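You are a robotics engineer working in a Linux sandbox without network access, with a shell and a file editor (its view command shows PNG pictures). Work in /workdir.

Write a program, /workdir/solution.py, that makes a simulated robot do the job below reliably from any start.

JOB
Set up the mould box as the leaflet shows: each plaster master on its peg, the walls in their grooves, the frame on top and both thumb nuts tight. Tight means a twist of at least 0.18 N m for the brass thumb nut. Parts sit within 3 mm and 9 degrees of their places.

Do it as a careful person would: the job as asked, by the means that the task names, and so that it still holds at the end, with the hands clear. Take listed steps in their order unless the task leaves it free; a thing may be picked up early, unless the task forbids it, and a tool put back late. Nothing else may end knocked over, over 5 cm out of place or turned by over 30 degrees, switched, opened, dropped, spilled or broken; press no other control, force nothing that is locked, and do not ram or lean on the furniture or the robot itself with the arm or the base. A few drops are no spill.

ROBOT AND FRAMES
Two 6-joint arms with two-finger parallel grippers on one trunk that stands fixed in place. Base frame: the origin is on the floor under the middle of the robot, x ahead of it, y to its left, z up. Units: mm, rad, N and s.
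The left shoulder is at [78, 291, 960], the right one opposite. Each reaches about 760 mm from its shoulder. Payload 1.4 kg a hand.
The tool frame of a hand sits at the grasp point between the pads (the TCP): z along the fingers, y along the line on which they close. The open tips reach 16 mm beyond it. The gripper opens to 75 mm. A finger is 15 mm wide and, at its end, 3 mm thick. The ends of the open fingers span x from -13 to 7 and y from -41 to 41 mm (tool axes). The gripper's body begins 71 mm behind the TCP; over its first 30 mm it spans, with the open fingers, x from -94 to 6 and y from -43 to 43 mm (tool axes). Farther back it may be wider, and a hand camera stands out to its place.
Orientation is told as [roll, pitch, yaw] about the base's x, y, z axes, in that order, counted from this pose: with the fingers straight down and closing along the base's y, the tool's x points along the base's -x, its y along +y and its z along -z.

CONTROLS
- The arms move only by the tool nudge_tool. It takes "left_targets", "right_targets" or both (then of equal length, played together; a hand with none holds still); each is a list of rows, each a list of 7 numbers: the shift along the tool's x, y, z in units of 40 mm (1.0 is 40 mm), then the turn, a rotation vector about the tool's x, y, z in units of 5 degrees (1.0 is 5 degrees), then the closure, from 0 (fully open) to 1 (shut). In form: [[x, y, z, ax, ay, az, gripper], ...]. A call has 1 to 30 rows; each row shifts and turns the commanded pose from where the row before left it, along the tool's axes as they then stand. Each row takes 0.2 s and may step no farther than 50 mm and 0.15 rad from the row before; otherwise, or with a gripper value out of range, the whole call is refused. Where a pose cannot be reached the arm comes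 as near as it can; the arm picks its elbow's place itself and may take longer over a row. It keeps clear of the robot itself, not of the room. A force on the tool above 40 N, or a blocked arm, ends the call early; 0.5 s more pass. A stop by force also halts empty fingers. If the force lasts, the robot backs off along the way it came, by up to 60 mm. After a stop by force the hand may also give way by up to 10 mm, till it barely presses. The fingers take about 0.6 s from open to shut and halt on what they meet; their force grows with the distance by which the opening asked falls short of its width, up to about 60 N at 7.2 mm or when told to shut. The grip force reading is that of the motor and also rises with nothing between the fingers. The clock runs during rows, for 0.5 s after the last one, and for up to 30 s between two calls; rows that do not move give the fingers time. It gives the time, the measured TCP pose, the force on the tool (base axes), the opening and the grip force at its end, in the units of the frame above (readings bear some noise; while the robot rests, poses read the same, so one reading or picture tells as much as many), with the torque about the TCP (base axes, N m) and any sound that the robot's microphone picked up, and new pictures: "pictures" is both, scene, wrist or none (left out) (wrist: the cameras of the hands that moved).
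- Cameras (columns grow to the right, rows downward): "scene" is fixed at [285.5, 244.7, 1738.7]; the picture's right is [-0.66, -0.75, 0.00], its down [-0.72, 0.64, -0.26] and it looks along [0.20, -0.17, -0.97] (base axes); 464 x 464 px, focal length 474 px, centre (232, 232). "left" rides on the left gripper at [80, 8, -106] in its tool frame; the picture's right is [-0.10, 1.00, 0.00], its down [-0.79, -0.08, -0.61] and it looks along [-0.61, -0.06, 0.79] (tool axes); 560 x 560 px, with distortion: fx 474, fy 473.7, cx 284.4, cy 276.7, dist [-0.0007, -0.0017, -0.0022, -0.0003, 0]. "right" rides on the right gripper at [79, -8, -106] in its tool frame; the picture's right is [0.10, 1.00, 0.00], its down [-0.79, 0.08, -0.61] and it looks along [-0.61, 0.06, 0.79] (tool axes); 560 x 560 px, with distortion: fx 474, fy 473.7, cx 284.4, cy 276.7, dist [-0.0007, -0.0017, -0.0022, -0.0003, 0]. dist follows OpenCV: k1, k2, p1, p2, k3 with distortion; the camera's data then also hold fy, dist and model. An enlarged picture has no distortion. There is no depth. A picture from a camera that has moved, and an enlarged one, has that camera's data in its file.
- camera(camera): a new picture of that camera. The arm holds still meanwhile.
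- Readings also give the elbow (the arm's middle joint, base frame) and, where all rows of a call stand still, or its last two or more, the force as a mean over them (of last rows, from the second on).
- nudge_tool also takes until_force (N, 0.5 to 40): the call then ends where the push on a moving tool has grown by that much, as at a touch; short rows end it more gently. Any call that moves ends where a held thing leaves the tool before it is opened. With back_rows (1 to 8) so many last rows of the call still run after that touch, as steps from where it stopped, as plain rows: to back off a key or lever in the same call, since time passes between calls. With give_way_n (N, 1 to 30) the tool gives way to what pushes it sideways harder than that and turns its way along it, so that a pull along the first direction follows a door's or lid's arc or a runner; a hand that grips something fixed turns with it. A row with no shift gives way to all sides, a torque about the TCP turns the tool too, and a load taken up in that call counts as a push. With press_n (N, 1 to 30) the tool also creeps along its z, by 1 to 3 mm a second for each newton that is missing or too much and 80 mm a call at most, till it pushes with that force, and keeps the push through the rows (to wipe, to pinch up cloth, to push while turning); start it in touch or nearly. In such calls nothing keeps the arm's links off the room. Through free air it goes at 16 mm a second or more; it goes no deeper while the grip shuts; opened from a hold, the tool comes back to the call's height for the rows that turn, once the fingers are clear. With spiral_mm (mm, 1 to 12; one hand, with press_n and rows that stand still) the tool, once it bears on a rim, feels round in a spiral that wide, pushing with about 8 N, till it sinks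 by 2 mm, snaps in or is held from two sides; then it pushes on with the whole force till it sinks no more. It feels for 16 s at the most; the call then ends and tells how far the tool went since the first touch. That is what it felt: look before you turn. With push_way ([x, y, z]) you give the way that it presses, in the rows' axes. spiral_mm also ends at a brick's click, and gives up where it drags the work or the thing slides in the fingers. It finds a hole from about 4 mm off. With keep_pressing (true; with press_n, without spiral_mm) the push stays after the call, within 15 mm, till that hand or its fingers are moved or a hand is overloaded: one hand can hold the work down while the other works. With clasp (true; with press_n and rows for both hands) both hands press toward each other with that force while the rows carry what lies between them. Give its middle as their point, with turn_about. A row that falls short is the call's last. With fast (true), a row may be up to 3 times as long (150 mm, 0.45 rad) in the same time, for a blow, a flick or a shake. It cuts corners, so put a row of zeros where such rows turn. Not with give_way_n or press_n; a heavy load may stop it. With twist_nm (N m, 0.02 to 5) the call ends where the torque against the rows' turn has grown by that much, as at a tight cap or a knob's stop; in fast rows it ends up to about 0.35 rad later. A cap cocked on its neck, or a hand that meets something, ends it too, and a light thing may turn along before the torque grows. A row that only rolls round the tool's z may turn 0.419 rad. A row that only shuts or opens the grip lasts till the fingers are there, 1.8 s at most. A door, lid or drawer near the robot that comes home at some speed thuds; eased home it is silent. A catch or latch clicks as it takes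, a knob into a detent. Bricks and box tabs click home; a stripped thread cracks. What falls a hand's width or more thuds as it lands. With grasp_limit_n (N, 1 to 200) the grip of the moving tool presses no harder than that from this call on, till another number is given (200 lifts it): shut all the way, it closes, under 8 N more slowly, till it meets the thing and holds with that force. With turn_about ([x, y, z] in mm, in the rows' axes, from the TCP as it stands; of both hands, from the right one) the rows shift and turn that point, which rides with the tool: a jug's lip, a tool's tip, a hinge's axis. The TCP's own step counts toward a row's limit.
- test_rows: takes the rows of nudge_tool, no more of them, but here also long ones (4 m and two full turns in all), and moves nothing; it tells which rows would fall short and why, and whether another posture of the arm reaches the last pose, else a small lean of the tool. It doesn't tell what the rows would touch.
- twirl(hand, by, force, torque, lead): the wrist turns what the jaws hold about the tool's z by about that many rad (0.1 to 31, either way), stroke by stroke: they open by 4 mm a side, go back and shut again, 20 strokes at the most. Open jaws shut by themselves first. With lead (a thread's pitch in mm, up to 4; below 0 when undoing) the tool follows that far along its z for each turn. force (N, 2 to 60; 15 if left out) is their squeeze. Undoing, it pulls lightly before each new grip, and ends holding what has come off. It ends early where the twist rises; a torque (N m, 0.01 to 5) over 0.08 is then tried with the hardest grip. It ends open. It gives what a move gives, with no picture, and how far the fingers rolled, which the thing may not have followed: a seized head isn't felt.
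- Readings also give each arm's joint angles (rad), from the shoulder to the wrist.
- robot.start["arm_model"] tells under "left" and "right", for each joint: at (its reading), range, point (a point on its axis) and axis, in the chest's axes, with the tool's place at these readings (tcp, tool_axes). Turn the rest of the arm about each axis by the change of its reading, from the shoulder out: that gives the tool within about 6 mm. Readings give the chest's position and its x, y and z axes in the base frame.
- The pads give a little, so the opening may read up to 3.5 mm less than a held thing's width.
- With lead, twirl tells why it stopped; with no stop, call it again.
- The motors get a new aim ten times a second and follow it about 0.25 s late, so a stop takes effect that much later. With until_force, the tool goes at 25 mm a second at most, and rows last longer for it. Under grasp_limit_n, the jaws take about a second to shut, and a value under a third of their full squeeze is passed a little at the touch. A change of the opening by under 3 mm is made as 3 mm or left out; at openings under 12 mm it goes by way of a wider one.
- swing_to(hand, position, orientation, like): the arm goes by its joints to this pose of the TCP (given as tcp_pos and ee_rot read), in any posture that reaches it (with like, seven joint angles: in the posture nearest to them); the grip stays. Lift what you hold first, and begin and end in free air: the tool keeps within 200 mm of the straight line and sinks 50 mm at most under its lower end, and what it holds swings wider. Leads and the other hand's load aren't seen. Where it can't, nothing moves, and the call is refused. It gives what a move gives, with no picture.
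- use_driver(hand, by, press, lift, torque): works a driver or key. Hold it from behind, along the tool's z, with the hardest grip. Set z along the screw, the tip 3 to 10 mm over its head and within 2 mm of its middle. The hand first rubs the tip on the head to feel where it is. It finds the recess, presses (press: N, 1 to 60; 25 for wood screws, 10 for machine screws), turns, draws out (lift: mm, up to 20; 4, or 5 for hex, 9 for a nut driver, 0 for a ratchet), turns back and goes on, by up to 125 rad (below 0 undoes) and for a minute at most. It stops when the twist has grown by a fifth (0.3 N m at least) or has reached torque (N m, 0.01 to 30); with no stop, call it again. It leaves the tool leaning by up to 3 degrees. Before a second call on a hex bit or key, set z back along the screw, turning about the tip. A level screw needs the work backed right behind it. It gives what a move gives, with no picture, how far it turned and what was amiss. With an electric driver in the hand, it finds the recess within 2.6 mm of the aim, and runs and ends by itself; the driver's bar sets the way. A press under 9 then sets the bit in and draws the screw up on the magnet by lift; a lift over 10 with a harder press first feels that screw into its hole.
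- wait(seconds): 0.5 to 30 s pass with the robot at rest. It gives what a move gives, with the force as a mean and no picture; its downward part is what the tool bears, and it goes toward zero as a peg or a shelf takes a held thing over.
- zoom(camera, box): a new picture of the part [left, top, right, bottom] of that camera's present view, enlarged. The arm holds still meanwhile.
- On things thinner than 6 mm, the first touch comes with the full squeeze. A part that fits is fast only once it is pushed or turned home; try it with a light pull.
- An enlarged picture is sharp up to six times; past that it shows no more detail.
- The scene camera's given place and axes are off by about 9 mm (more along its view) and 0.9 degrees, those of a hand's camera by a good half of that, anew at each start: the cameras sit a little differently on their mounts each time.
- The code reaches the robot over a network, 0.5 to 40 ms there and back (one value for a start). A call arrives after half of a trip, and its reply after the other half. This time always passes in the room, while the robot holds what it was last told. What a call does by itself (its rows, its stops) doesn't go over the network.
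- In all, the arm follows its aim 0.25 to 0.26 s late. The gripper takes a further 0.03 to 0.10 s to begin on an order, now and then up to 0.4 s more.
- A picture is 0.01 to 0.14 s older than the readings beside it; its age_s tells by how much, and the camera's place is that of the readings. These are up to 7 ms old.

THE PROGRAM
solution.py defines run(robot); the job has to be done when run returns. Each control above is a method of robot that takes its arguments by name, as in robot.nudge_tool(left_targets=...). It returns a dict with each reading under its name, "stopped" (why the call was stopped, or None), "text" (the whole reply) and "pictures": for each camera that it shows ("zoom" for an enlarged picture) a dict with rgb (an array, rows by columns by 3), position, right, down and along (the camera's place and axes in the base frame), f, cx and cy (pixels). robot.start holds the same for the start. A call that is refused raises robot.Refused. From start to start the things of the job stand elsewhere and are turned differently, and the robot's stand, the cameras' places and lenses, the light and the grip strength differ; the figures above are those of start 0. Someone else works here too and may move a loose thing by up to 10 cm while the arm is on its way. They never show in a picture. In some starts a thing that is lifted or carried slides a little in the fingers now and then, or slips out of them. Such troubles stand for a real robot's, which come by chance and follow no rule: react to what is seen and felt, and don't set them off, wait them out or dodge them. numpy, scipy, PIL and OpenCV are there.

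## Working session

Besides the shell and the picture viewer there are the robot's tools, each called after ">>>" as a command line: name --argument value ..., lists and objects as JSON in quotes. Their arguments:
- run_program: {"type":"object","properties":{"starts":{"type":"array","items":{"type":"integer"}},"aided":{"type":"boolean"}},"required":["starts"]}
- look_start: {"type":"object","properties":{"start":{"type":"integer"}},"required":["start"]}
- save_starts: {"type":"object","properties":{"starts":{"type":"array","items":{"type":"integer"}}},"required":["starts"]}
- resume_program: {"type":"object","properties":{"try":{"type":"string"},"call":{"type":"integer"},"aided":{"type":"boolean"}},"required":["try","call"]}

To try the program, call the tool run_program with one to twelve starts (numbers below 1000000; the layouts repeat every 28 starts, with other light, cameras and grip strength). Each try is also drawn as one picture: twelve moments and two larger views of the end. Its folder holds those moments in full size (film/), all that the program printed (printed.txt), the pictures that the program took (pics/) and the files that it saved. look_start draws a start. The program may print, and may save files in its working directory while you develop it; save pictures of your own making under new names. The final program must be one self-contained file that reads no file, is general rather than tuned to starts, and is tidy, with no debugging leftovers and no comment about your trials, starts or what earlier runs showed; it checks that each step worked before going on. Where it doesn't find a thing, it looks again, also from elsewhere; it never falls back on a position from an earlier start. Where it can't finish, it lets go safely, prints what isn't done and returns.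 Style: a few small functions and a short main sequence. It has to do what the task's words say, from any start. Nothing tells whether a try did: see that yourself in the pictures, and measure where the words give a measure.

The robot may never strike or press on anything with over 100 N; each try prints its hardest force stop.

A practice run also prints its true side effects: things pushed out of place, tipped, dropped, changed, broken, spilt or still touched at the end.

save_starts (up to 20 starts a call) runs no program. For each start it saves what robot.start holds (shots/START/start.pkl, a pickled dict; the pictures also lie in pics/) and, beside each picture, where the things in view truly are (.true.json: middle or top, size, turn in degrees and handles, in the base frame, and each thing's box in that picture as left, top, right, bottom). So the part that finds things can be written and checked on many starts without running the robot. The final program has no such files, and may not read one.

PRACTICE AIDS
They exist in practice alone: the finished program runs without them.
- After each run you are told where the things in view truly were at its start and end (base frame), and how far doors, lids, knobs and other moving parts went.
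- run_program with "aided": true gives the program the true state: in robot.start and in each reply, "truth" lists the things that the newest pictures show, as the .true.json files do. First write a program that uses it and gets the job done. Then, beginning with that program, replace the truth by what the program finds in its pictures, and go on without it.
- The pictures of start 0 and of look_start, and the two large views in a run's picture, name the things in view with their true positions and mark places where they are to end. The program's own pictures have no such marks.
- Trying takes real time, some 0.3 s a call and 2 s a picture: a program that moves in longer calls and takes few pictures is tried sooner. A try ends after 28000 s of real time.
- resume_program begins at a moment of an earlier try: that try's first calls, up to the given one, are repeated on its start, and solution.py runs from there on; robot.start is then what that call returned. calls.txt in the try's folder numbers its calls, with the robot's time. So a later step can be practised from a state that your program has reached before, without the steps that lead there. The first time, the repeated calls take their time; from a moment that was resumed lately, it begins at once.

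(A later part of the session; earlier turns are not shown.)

View /workdir/v/a.png

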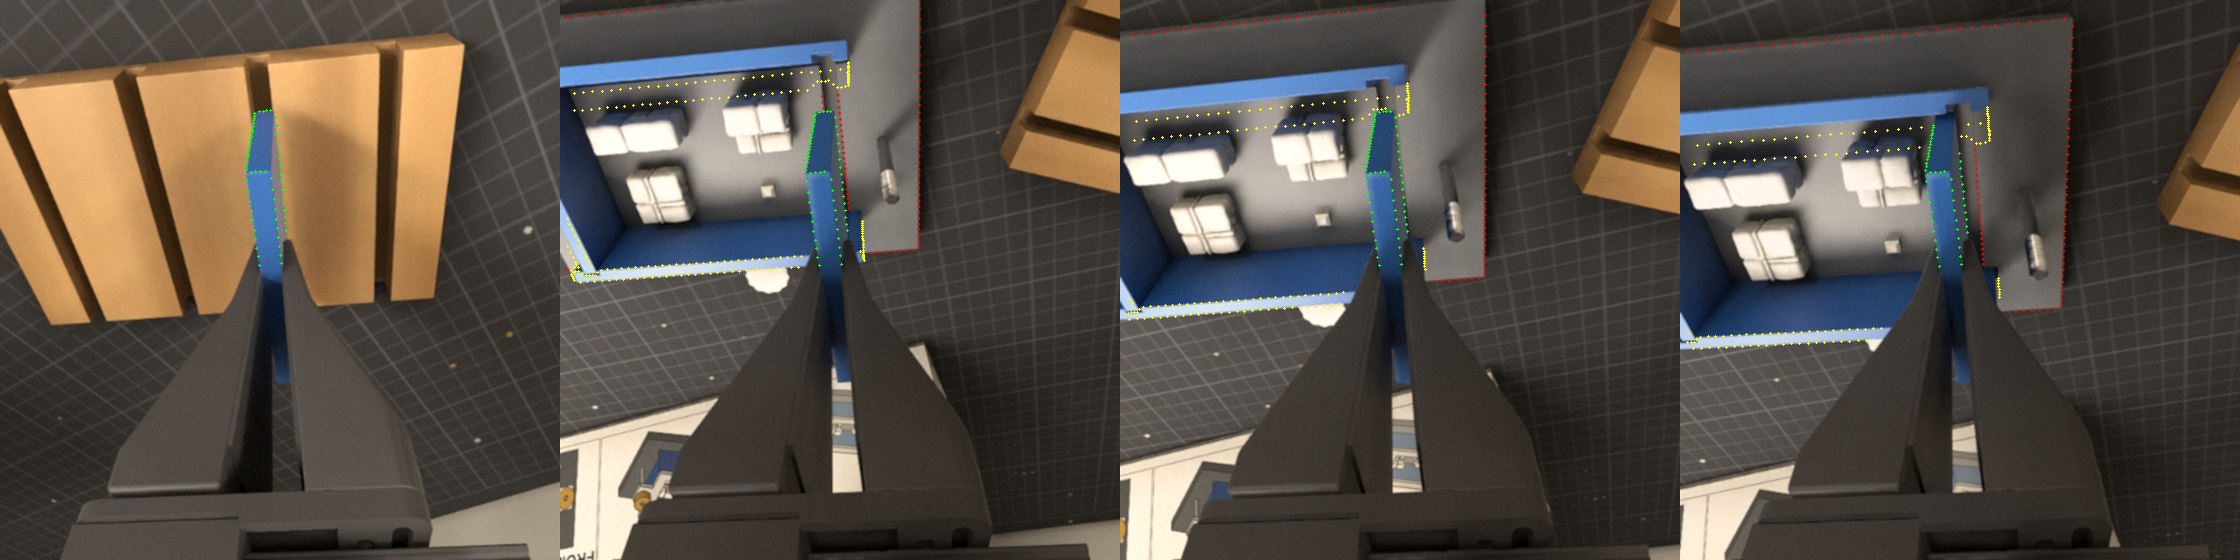

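```bash
cd /workdir; wc -l src/*; cat src/a_base.py src/b_view.py src/c_shape.py
```

```text
   88 src/a_base.py
  182 src/b_view.py
  233 src/c_shape.py
  248 src/d_hand.py
   63 src/dbg.py
  126 src/e_find.py
  153 src/f_bench.py
  195 src/g_plan.py
  182 src/h_skills.py
   57 src/i_main.py
 1527 total
"""Sets up the mould box: masters on their pegs, walls, frame and thumb nuts.

All places are in the frame of the cutting mat, whose grid tells each wrist picture's true pose.
"""
import collections
import copy
import functools
import itertools

import cv2
import numpy as np
from scipy import fft
from scipy.optimize import linear_sum_assignment
from scipy.spatial import ConvexHull, cKDTree
from scipy.spatial.transform import Rotation

TABLE = 740.0
MAT = 740.3
PITCH = 12.7
UP = np.array([0.0, 0.0, 1.0])
DOWN = np.diag([-1.0, 1.0, -1.0])


class Trouble(Exception):
    """A step could not be done."""


# ---------------------------------------------------------------- poses

def rot(vector):
    return cv2.Rodrigues(np.array(vector, float))[0]


def rotvec(R):
    return Rotation.from_matrix(R).as_rotvec()


def pose(p=(0, 0, 0), R=np.eye(3)):
    T = np.eye(4)
    T[:3, :3], T[:3, 3] = R, p
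    return T


def flat(x, y, yaw=0.0, z=TABLE):
    """The pose of a thing that stands level, or an array of such poses."""
    x, y, c, s, z, o = np.broadcast_arrays(x, y, np.cos(yaw), np.sin(yaw), z, 0.0)
    return np.moveaxis([[c, -s, o, x], [s, c, o, y], [o, o, o + 1, z], [o, o, o, o + 1]], (0, 1), (-2, -1))


def downward(p, yaw, lean=0.0):
    """A tool pose; a lean above zero points the fingers away from the camera's side."""
    return pose(p, rot(UP * yaw) @ rot([0, -lean, 0]) @ DOWN)


def inv(T):
    return pose(-T[:3, :3].T @ T[:3, 3], T[:3, :3].T)


def at(T, points):
    return np.asarray(points, float) @ T[:3, :3].T + T[:3, 3]


def raised(T, dz):
    return pose(UP * dz) @ T


def nudged(T, step):
    """T shifted and turned along its own axes."""
    return T @ pose(step[:3], rot(step[3:]))


def gap(A, B):
    """The shift and the turn from A to B, in the mat's axes."""
    return np.r_[B[:3, 3] - A[:3, 3], rotvec(B[:3, :3] @ A[:3, :3].T)]


def yaw_of(T):
    return np.arctan2(-T[..., 0, 1], T[..., 1, 1])


def wrap(x, period=2 * np.pi):
    return x - np.round(x / period) * period


def norm(v):
    return np.linalg.norm(v, axis=-1)


# ---------------------------------------------------------------- pictures

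class View:
    """A picture, its lens and its camera's pose T."""

    def __init__(self, picture):
        self.rgb = picture["rgb"]
        self.f = picture["f"]
        self.K = np.array([[self.f, 0, picture["cx"] - 0.5],
                           [0, picture.get("fy", self.f), picture["cy"] - 0.5], [0, 0, 1]])
        self.dist = np.array(picture.get("dist", np.zeros(5)), float)
        axes = np.array([picture["right"], picture["down"], picture["along"]]).T
        self.T = pose(picture["position"], Rotation.from_matrix(axes).as_matrix())
        blurred = cv2.GaussianBlur(self.rgb.astype("f4"), (0, 0), 0.7)
        self.smooth = cv2.morphologyEx(blurred, cv2.MORPH_OPEN, cv2.getStructuringElement(cv2.MORPH_ELLIPSE, (5, 5)))
        self.hand, self.lines = [], np.zeros((0, 3))

    def hide_hand(self, mount, width):
        """Notes what the fingers and their rail hide."""
        solids = [at(inv(mount), s) for s in [CORNERS * [70, 120, 20] + [-42, 0, -87], *finger_solids(width, 1)]]
        self.hand = [hull_planes(solid) for solid in solids]
        self.clear = np.pad(np.ones((548, 548), "f4"), 6)
        for solid in solids:
            cv2.fillConvexPoly(self.clear, cv2.convexHull(self.pixels(solid).astype("i4")), 0)
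        self.clear = cv2.erode(self.clear, np.ones((9, 9)))

    def shows(self, points, solids=()):
        local = at(inv(self.T), points)
        shown = (abs(self.pixels(local) - 279.5) < 273).all(1) & (local[:, 2] > 20)
        shown[shown] = ~hidden(np.zeros(3), local[shown], self.hand) & ~hidden(self.T[:3, 3], points[shown], solids)
        return shown

    def rays(self, pixels):
        p = cv2.undistortPoints(np.asarray(pixels, float).reshape(-1, 1, 2), self.K, self.dist)
        return np.c_[p.reshape(-1, 2), np.ones(len(p))]

    def pixels(self, points):
        """Where points, given in the camera's axes, show."""
        depth = np.maximum(points[..., 2], 5.0)
        x, y = points[..., 0] / depth, points[..., 1] / depth
        k1, k2, p1, p2, _ = self.dist
        r = np.minimum(x * x + y * y, 2)
        k = 1 + k1 * r + k2 * r * r
        bent = np.stack([x * k + 2 * p1 * x * y + p2 * (r + 2 * x * x),
                         y * k + p1 * (r + 2 * y * y) + 2 * p2 * x * y], -1)
        return bent * np.diag(self.K)[:2] + self.K[:2, 2]

    def project(self, points):
        return self.pixels(at(inv(self.T), points))

    def ground(self, pixels, z=TABLE):
        d = self.rays(pixels) @ self.T[:3, :3].T
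        return self.T[:3, 3] + d * ((z - self.T[2, 3]) / np.minimum(d[:, 2:], -1e-3))

    def sample(self, image, pixels):
        p = np.asarray(pixels, np.float32)
        grid = p.reshape(len(p), -1, 2)
        found = cv2.remap(image, grid, None, cv2.INTER_LINEAR, borderMode=cv2.BORDER_REPLICATE)
        return found.reshape(p.shape[:-1] + image.shape[2:])


def line_bits(rgb):
    """Short straight pieces of the mat's lines: middle, direction, strength and length."""
    g = cv2.GaussianBlur(np.log(rgb.astype("f4").mean(2) + 12), (0, 0), 1.3)
    gy, gx = np.gradient(g)
    gxy, gxx = np.gradient(gx)
    gyy = np.gradient(gy, axis=0)
    half = np.hypot((gxx - gyy) / 2, gxy)
    across, along = (gxx + gyy) / 2 - half, (gxx + gyy) / 2 + half
    angle = 0.5 * np.arctan2(-2 * gxy, gyy - gxx)
    nx, ny = np.cos(angle), np.sin(angle)
    t = -(gx * nx + gy * ny) / np.minimum(across, -1e-6)
    colour = cv2.GaussianBlur(rgb.astype("f4"), (0, 0), 2)
    ridge = (across < -0.004) & (abs(along) < -0.25 * across) & (np.maximum(abs(t * nx), abs(t * ny)) < 0.55)
    ridge &= np.ptp(colour, axis=2) < 0.35 * colour.max(2) + 4
    ridge[:4] = ridge[-4:] = ridge[:, :4] = ridge[:, -4:] = False
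    label = cv2.connectedComponents(ridge.astype("u1"))[1]
    v, u = np.nonzero(label)
    bit = np.unique(label[v, u] * 1000 + u // 24 * 30 + v // 24, return_inverse=True)[1]
    count = np.bincount(bit)

    def mean(values):
        return np.bincount(bit, values) / count

    x, y = u + (t * nx)[v, u], v + (t * ny)[v, u]
    dx, dy = x - mean(x)[bit], y - mean(y)[bit]
    xx, yy, xy = mean(dx * dx), mean(dy * dy), mean(dx * dy)
    slope = 0.5 * np.arctan2(2 * xy, xx - yy)
    keep = (count >= 4) & ((xx + yy) / 2 - np.hypot((xx - yy) / 2, xy) < 0.15)
    return (np.c_[mean(x), mean(y)][keep], np.c_[np.cos(slope), np.sin(slope)][keep],
            mean(-across[v, u])[keep], count[keep])


class Grid:
    """The mat's lines as one picture shows them, and the camera pose R, C that lays them on the grid."""

    def __init__(self, view):
        self.f, self.R, self.C = view.f, view.T[:3, :3].copy(), view.T[:3, 3].copy()
        pixels, tangent, strength, count = line_bits(view.rgb)
        rays = view.rays(pixels)
        normal = np.cross(rays, view.rays(pixels + tangent) - rays) @ self.R.T
        d = rays @ self.R.T
        coarse = (self.C[2] - MAT) * norm(d) / np.maximum(d[:, 2] ** 2, 1e-6) / self.f
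        weight = np.minimum(strength / 0.02, 1) * np.minimum(count / 12, 1) * (d[:, 2] < -0.15) * (coarse < 2)
        angle = np.arctan2(normal[:, 1], normal[:, 0])
        turn = np.angle((weight * np.exp(4j * angle)).sum()) / 4
        self.R = rot(-UP * turn) @ self.R
        keep = (weight > 0) & (np.cos(4 * (angle - turn)) > 0.6)
        self.family = (np.cos(2 * (angle - turn)) < 0).astype(int)[keep]
        self.rays, self.weight, self.strength = rays[keep], weight[keep], strength[keep]

    def places(self):
        """Each bit's coordinate across its line, its derivatives by the pose, and its scatter."""
        d, height = self.rays @ self.R.T, self.C[2] - MAT
        slope = d[np.arange(len(d)), self.family] / -d[:, 2]
        by_shift = np.eye(3)[self.family]
        by_shift[:, 2] = slope
        by_ray = by_shift * (height / -d[:, 2:])
        scatter = np.hypot(norm((by_ray @ self.R)[:, :2]) / self.f / 2, 0.3)
        return self.C[self.family] + height * slope, np.c_[by_shift, np.cross(d, by_ray)], scatter

    def improve(self, miss, J, weight, scale, damping):
        w = weight / (1 + (miss / scale) ** 2) ** 2
        H = (J.T * w) @ J
        step = -np.linalg.solve(H + np.diag([1e-2] * 3 + [damping] * 3), (J.T * w) @ miss)
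        self.C, self.R = self.C + step[:3], rot(step[3:]) @ self.R
        return H

    def fit_spacing(self):
        """Tilt and height from the spacing of ever more distant pairs of bits."""
        d = self.rays @ self.R.T
        tree = cKDTree(np.c_[d[:, :2] * (self.C[2] - MAT) / -d[:, 2:], self.family * 1e4])
        for radius in (20, 40, 80, 160):
            pairs = tree.query_pairs(radius, output_type="ndarray")
            a, b = np.random.default_rng(0).permutation(pairs)[:4000].T
            for scale in (5, 3, 2, 1.5):
                x, J, scatter = self.places()
                s = np.hypot(scatter[a], scatter[b])
                self.improve(wrap(x[a] - x[b], PITCH) / s, (J[a] - J[b]) / s[:, None],
                             self.weight[a] * self.weight[b], scale, 1e3)

    def fit_lines(self):
        """The whole pose; returns its information matrix and which bits lie on lines."""
        x, J, scatter = self.places()
        phase = self.weight / scatter ** 2 * np.exp(2j * np.pi * x / PITCH)
        for k in (0, 1):
            self.C[k] -= np.angle(phase[self.family == k].sum()) / (2 * np.pi) * PITCH
        for scale in (4, 3, 2.5, 2, 2):
            x, J, scatter = self.places()
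            miss = wrap(x, PITCH) / scatter
            H = self.improve(miss, J / scatter[:, None], self.weight, scale, 1e-2)
        return H, abs(miss) < 2

    def count_lines(self, good, guess):
        """Every fourth line is bold: that and the guessed place tell which line is which."""
        line = np.round(self.places()[0] / PITCH) % 4
        for k in (0, 1):
            sets = [self.strength[good & (self.family == k) & (line == j)] for j in range(4)]
            bold = np.array([np.minimum(s, 0.08).mean() if len(s) > 3 else np.nan for s in sets])
            clear = not np.isnan(bold).any() and bold.max() > 1.2 * np.sort(bold)[-2]
            if clear:
                self.C[k] -= np.argmax(bold) * PITCH
            self.C[k] = guess[k] + wrap(self.C[k] - guess[k], PITCH * (4 if clear else 1))


def mat_pose(view):
    """The camera's true pose near view.T and its information matrix, or None if too little grid shows."""
    grid = Grid(view)
    if np.bincount(grid.family, minlength=2).min() < 12:
        return None
    grid.fit_spacing()
    H, good = grid.fit_lines()
    grid.count_lines(good, view.T[:3, 3])
    view.grid = (int(good.sum()), round(float(grid.weight[good].sum() / grid.weight.sum()), 2))  #dbg
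    if good.sum() < 40 or grid.weight[good].sum() < 0.5 * grid.weight.sum():
        return None
    d = grid.rays @ grid.R.T
    places = grid.C[:2] + d[:, :2] * (grid.C[2] - MAT) / -d[:, 2:]
    view.lines = np.c_[places, grid.family][good & (grid.weight > 0.15)]
    return pose(grid.C, grid.R), H


# ---------------------------------------------------------------- shapes

GREY = np.array([[1, 1, 1]]) / 3
PLASTER = np.array([[1, 1, 1], [6, 0, -6], [-0.4, -0.4, -0.4]]) / 3
BLUE = np.array([[0, 0, 1], [-1, 0, 1]])
BRASS = np.array([[0.5, 0.5, 0], [0.7, 0.5, -1.2]])
WOOD = np.array([[1, 0, -1]])
METAL = np.array([[1, 1, 1], [-0.5, -0.5, -0.5]]) / 3
CORNERS = np.array(list(itertools.product((-1, 1), repeat=3)))


def oblong(a, b):
    return [(-a, -b), (a, -b), (a, b), (-a, b)]


def ring(radius, count, x=0.0):
    turn = (np.arange(count) + 0.5) * 2 * np.pi / count
    return np.c_[x + radius * np.cos(turn), radius * np.sin(turn)]


def mirrored(half):
    """An outline from its half at x > 0."""
    return [*half, *[(-x, y) for x, y in half[::-1]]]


def block(a, b, low, high, x=0.0, y=0.0):
    """A box as its middle and its half sizes."""
    return np.array([[x, y, (low + high) / 2], [a, b, (high - low) / 2]])


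def segment(a, b, out, first, second):
    """Points along an edge, each with its direction, its outward side and its two faces' normals."""
    a, b = np.array(a, float), np.array(b, float)
    length = norm(b - a)
    count = int(np.clip(length / 1.5, 1, 12 + length / 5))
    share = 0.5 + (np.arange(count) - (count - 1) / 2) / count * max(1 - 1.5 / length, 0)
    return [np.array([a + s * (b - a), (b - a) / length, out, first, second]) for s in share]


def prism(outline, high, low=None):
    """The edges of an upright prism with an anticlockwise outline; without low, of its top alone."""
    corner = np.c_[outline, np.zeros(len(outline))]
    after = np.roll(corner, -1, 0)
    side = np.cross(after - corner, UP) / norm(after - corner)[:, None]
    edges = [e for a, b, n in zip(corner, after, side) for e in segment(a + UP * high, b + UP * high, n, UP, n)]
    for a, b, n, before in zip(corner, after, side, np.roll(side, 1, 0)) if low is not None else ():
        edges += segment(a + UP * low, b + UP * low, -UP, -UP, n)
        edges += segment(a + UP * low, a + UP * high, n + before, before, n)
    return edges


def flanks(outline, high):
    """The edges of a prism other than those of its top."""
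    return prism(outline, high, 0)[len(prism(outline, high)):]


def skin(box, step=5.0):
    """Points on the top and the sides of a box."""
    axes = [np.linspace(-1, 1, int(2 * half / step) + 2) for half in box[1]]
    points = np.stack(np.meshgrid(*axes), -1).reshape(-1, 3)
    return box[0] + box[1] * points[(abs(points[:, :2]).max(1) == 1) | (points[:, 2] == 1)]


class Shape:
    """Edges that show in pictures, the colours that tell them, and boxes that stand for the bulk.

    Plain edges show from all sides, rim edges only where they bound the shape's outline.
    """

    def __init__(self, plain, rim, boxes, colours, period, rough=0.0):
        self.edges, self.rim = np.array(plain + rim), np.arange(len(plain + rim)) >= len(plain)
        self.boxes, self.colours, self.period, self.rough = np.array(boxes), colours, period, rough
        corners = (self.boxes[:, None, 0] + self.boxes[:, None, 1] * CORNERS).reshape(-1, 3)
        self.size, self.skin = corners.max(0), np.concatenate([skin(box) for box in self.boxes])


def plaster(outlines, boxes, period):
    """The masters' edges are rounded, so their outline lies a little inside their boxes."""
    return Shape([], sum((prism(o, high - 0.5, low + 0.5) for o, low, high in outlines), []), boxes, PLASTER, period, 0.4)


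GROOVE_FLOOR, PLATE_TOP, PEG_TOP, WALL_TOP, FRAME_TOP, STUD_TOP = 8.0, 14.0, 20.0, 52.0, 58.0, 72.0
STUD_X, REST_TOP, SLOT_FLOOR = 81.0, 14.0, 5.0
GROOVE = mirrored([(68.5, -42.5), (68.5, -35.5), (62.5, -35.5), (62.5, 35.5), (68.5, 35.5), (68.5, 42.5)])
NOTCHED = mirrored([(55.5, -3), (55.5, -0.5), (62.5, -0.5), (62.5, -3), (68, -3), (68, 3)])
PLATE = Shape(prism(oblong(98, 62), 14) + prism(GROOVE[::-1], 14) + prism(oblong(55.5, 35.5), 14), [],
              [block(98, 62, 0, 14), block(3, 3, 14, 72, -81), block(3, 3, 14, 72, 81)], GREY, 2 * np.pi)
LONG_WALL = Shape(prism(NOTCHED, 44), flanks(oblong(68, 3), 44), [block(68, 3, 0, 44)], BLUE, 2 * np.pi)
SHORT_WALL = Shape(prism(oblong(38, 3), 44), flanks(oblong(38, 3), 44), [block(38, 3, 0, 44)], BLUE, np.pi)
FRAME = Shape(prism(mirrored([(68, -46), (68, -15), (92, -15), (92, 15), (68, 15), (68, 46)]), 6)
              + prism(oblong(53, 33)[::-1], 6) + prism(ring(3.75, 8, 81)[::-1], 6) + prism(ring(3.75, 8, -81)[::-1], 6), [],
              [block(68, 6.5, 0, 6, 0, 39.5 * s) for s in (1, -1)] + [block(7.5, 46, 0, 6, 60.5 * s) for s in (1, -1)]
              + [block(12, 15, 0, 6, 80 * s) for s in (1, -1)], METAL, np.pi)
NUT = Shape(prism(ring(13.5, 12), 15) + prism(ring(3.3, 8)[::-1], 15), [], [block(12, 12, 0, 15)], BRASS, np.pi / 6)
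HOLDER = Shape(prism(oblong(50, 85), 19), [], [block(50, 85, 0, 19)], WOOD, np.pi)
REST = Shape(prism(oblong(66, 6), 5), [], [block(6, 50, 0, 14, 60 * s) for s in (1, -1)] + [block(66, 6, 0, 5)], WOOD, np.pi)
WALL_BLOCK = plaster([(oblong(18.6, 6.1), 0, 19)], [block(19, 6.5, 0, 19)], np.pi)
DOUBLE_STEP = plaster([(oblong(12.1, 12.1), 0, 12), (np.add(oblong(12.1, 5.85), (0, 6.25)), 11, 22)],
                      [block(12.5, 12.5, 0, 12), block(12.5, 6.25, 12, 22, 0, 6.25)], 2 * np.pi)
COLUMN = Shape([], prism(ring(10.7, 48), 24, 0), [block(9, 9, 0, 24)], PLASTER, np.pi / 6, 0.3)
FLOOR = plaster([(oblong(12.1, 12.1), 0, 12)], [block(12.5, 12.5, 0, 12)], np.pi / 2)
SMALL = [("wall block", WALL_BLOCK), ("double step", DOUBLE_STEP), ("column", COLUMN), ("floor square", FLOOR),
         ("thumb nut", NUT), ("thumb nut", NUT)]
SMALL_SHAPES = {shape for _, shape in SMALL}

FINGER_Z = np.array([16, 15, 10, 0, -10, -20, -30, -40, -57, -71])
FINGER_BACK = np.array([-5, -6, -10.9, -19.2, -25.4, -31.8, -36.7, -48, -75, -94])
FINGER_THICK = np.array([2.6, 2.8, 3.6, 5.45, 7.1, 11.1, 15.4, 19.5, 27, 30])


def finger_outline(width):
    """The edges of the fingers as the hand's camera sees them."""
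    edges = []
    for s in (1, -1):
        inner = np.c_[FINGER_BACK, np.zeros(10), FINGER_Z][5::-1]
        outer = np.c_[np.full(10, 6), FINGER_THICK, FINGER_Z][:8]
        line = (np.r_[inner, [[6, 0, 16]], outer] + [0, width / 2, 0]) * [1, s, 1]
        outs = [(0, -s, 0)] * 6 + [(1, 0, 1)] + [(0, s, 0)] * 7
        for a, b, out in zip(line, line[1:], outs):
            edges += segment(a, b, out, -UP, -UP)
    return Shape(edges, [], [block(0, 0, 0, 0)], -GREY, 0)


def finger_solids(width, margin=0.0):
    """The corners of convex pieces that make up the fingers, in tool axes."""
    levels = np.c_[FINGER_Z + margin, FINGER_BACK - margin, FINGER_THICK + margin]
    return [np.array([(x, s * (width / 2 + y), z) for z, back, thick in levels[part]
                      for x in (6 + margin, back) for y in (-0.6 * margin, thick)])
            for s in (1, -1) for part in (slice(0, 5), slice(4, 10))]


def hull_planes(corners):
    return np.unique(ConvexHull(corners).equations.round(4), axis=0)


def box_planes(T, box):
    normals = np.r_[T[:3, :3].T, -T[:3, :3].T]
    return np.c_[normals, -normals @ at(T, box[0]) - np.tile(box[1], 2)]


def hidden(eye, points, solids, beyond=1.0):
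    """Which points lie behind a solid, given by its planes."""
    found = np.zeros(len(points), bool)
    for planes in solids:
        rate, room = (points - eye) @ planes[:, :3].T, -(planes[:, :3] @ eye + planes[:, 3])
        t = room / np.where(abs(rate) < 1e-9, 1e-9, rate)
        found |= np.where(rate < 0, t, 0).max(1) < np.where(rate >= 0, t, beyond).min(1).clip(None, beyond)
    return found


# ---------------------------------------------------------------- laying shapes on pictures

def visible_edges(shape, T, view, solids):
    """Which edge points of a shape show in a view."""
    eye, P = at(inv(T), view.T[:3, 3]), shape.edges[:, 0]
    facing = np.einsum("nfk,nk->nf", shape.edges[:, 3:], eye - P) > 0
    shown = facing.any(1) & ~(shape.rim & facing.all(1))
    own = [box_planes(np.eye(4), box - [[0], [1.7]]) for box in shape.boxes]
    shown[shown & shape.rim] = ~hidden(eye, P[shown & shape.rim], own, 9)
    shown[shown] = view.shows(at(T, P[shown]), solids)
    return shown


def edge_misses(shape, T, view, shown, reach):
    """For edge points: their places, how their pixels move, the way (px) to the likeliest edge, its contrast."""
    P, along, out = at(T, shape.edges[shown, 0]), *(shape.edges[shown, k] @ T[:3, :3].T for k in (1, 2))
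    u = view.project(P)
    tangent = view.project(P + along) - u
    tangent /= norm(tangent)[:, None] + 1e-9
    normal = tangent[:, ::-1] * [1, -1]
    moves = np.stack([((view.project(P + e * 0.1) - u) * normal).sum(1) * 10 for e in np.eye(3)], 1)
    sign = np.where((moves * out).sum(1) < 0, -1, 1)[:, None]
    normal, moves = normal * sign, moves * sign
    span = max(reach * np.median(norm(moves)), 2.0)
    step = max(0.5, span / 16)
    offsets = np.arange(-int(span / step) - 5, int(span / step) + 6) * step
    line = u[:, None] + offsets[:, None] * normal[:, None]
    profile = sum(view.sample(view.smooth, line + k * tangent[:, None]) for k in (-1.5, 0, 1.5)) / 3
    level = profile.mean(2)
    tones = profile @ shape.colours.T
    drop = (tones[:, :-4] + tones[:, 1:-3] - tones[:, 3:-1] - tones[:, 4:]).max(2) / 2
    offsets, floor = offsets[3:-3], np.minimum(level[:, 1:-5], level[:, 5:-1])
    before, middle, after = drop[:, :-2], drop[:, 1:-1], drop[:, 2:]
    contrast = np.maximum(middle, 0) / (np.maximum(middle, 0) + 0.15 * floor + 5)
    merit = contrast ** 2 * (middle >= before) * (middle >= after) * np.exp(-0.7 * (offsets / span) ** 2)
    best = np.arange(len(P)), merit.argmax(1)
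    bend = np.minimum(before + after - 2 * middle, -1e-6)[best]
    miss = offsets[best[1]] + step * np.clip((before - after)[best] / (2 * bend), -1, 1)
    return P, moves, miss, contrast[best] * (merit[best] > 0), np.hypot(0.7, (0.1 + shape.rough) * norm(moves))


def fit(shape, T, views, spread, reach=4.0, solids=(), about=None, riders=()):
    """The pose near T that lays a shape on the views' edges, and which share of its edges is found there.

    The spread tells how far it may shift along and turn about the axes of the pose about.
    Riders (shape, place on it, solids that may hide it) move with it and count too.
    """
    about = T if about is None else about
    spread, held, change = np.array(spread, float), inv(about) @ T, np.zeros(6)
    reaches = [r for r in reach * 0.6 ** np.arange(8) if r > 1.2] + [1.2, 1.0]
    for k, r in enumerate(reaches):
        if k in (0, len(reaches) - 2):
            sights = [(s, place, v, visible_edges(s, T @ place, v, hiding))
                      for s, place, hiding in [(shape, np.eye(4), solids), *riders] for v in views]
        found = [edge_misses(s, T @ place, v, shown, r) for s, place, v, shown in sights if shown.sum() > 3]
        if sum(len(f[0]) for f in found) < 12:
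            return T, 0.0
        P, moves, miss, contrast, noise = map(np.concatenate, zip(*found))
        pivot = nudged(about, change)
        push = moves @ pivot[:3, :3]
        J = np.c_[push, np.cross(at(inv(pivot), P), push)] * spread
        step = np.zeros(6)
        for wide in (0.6, 0.35, 0.25):
            outlying = (miss - J @ step) / np.maximum(noise, wide * r * norm(moves))
            weight = 0.3 * (contrast / noise / (1 + outlying ** 2)) ** 2
            step = np.linalg.solve((J.T * weight) @ J + np.eye(6), (J.T * weight) @ miss - change / np.maximum(spread, 1e-9))
        change = change + step * spread
        T = nudged(about, change) @ held
    agrees = np.exp(-0.5 * ((miss - J @ step) / (1.3 * noise)) ** 2)
    return T, float((agrees * np.minimum(contrast / 0.6, 1)).sum() / max(len(P), 28))


def true_mount(views, mount):
    """The camera's true place on the hand, from the open fingers' outline in the mean of several views."""
    mean = copy.copy(views[0])
    mean.smooth = (np.mean([np.log(v.smooth + 10) for v in views], axis=0) - 3) * 110
    mean.T, mean.hand, shape = mount, [], finger_outline(JAW)
    shifts = [mount[:3, :3] @ (x, y, 0) for x in (-6, 0, 6) for y in (-6, 0, 6)]
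    fits = [fit(shape, pose(s), [mean], [5, 5, 5, 0.006, 0.006, 0.006], 6, about=mount) for s in shifts]
    T, score = max(fits, key=lambda f: f[1])
    return inv(T) @ mount, score
```

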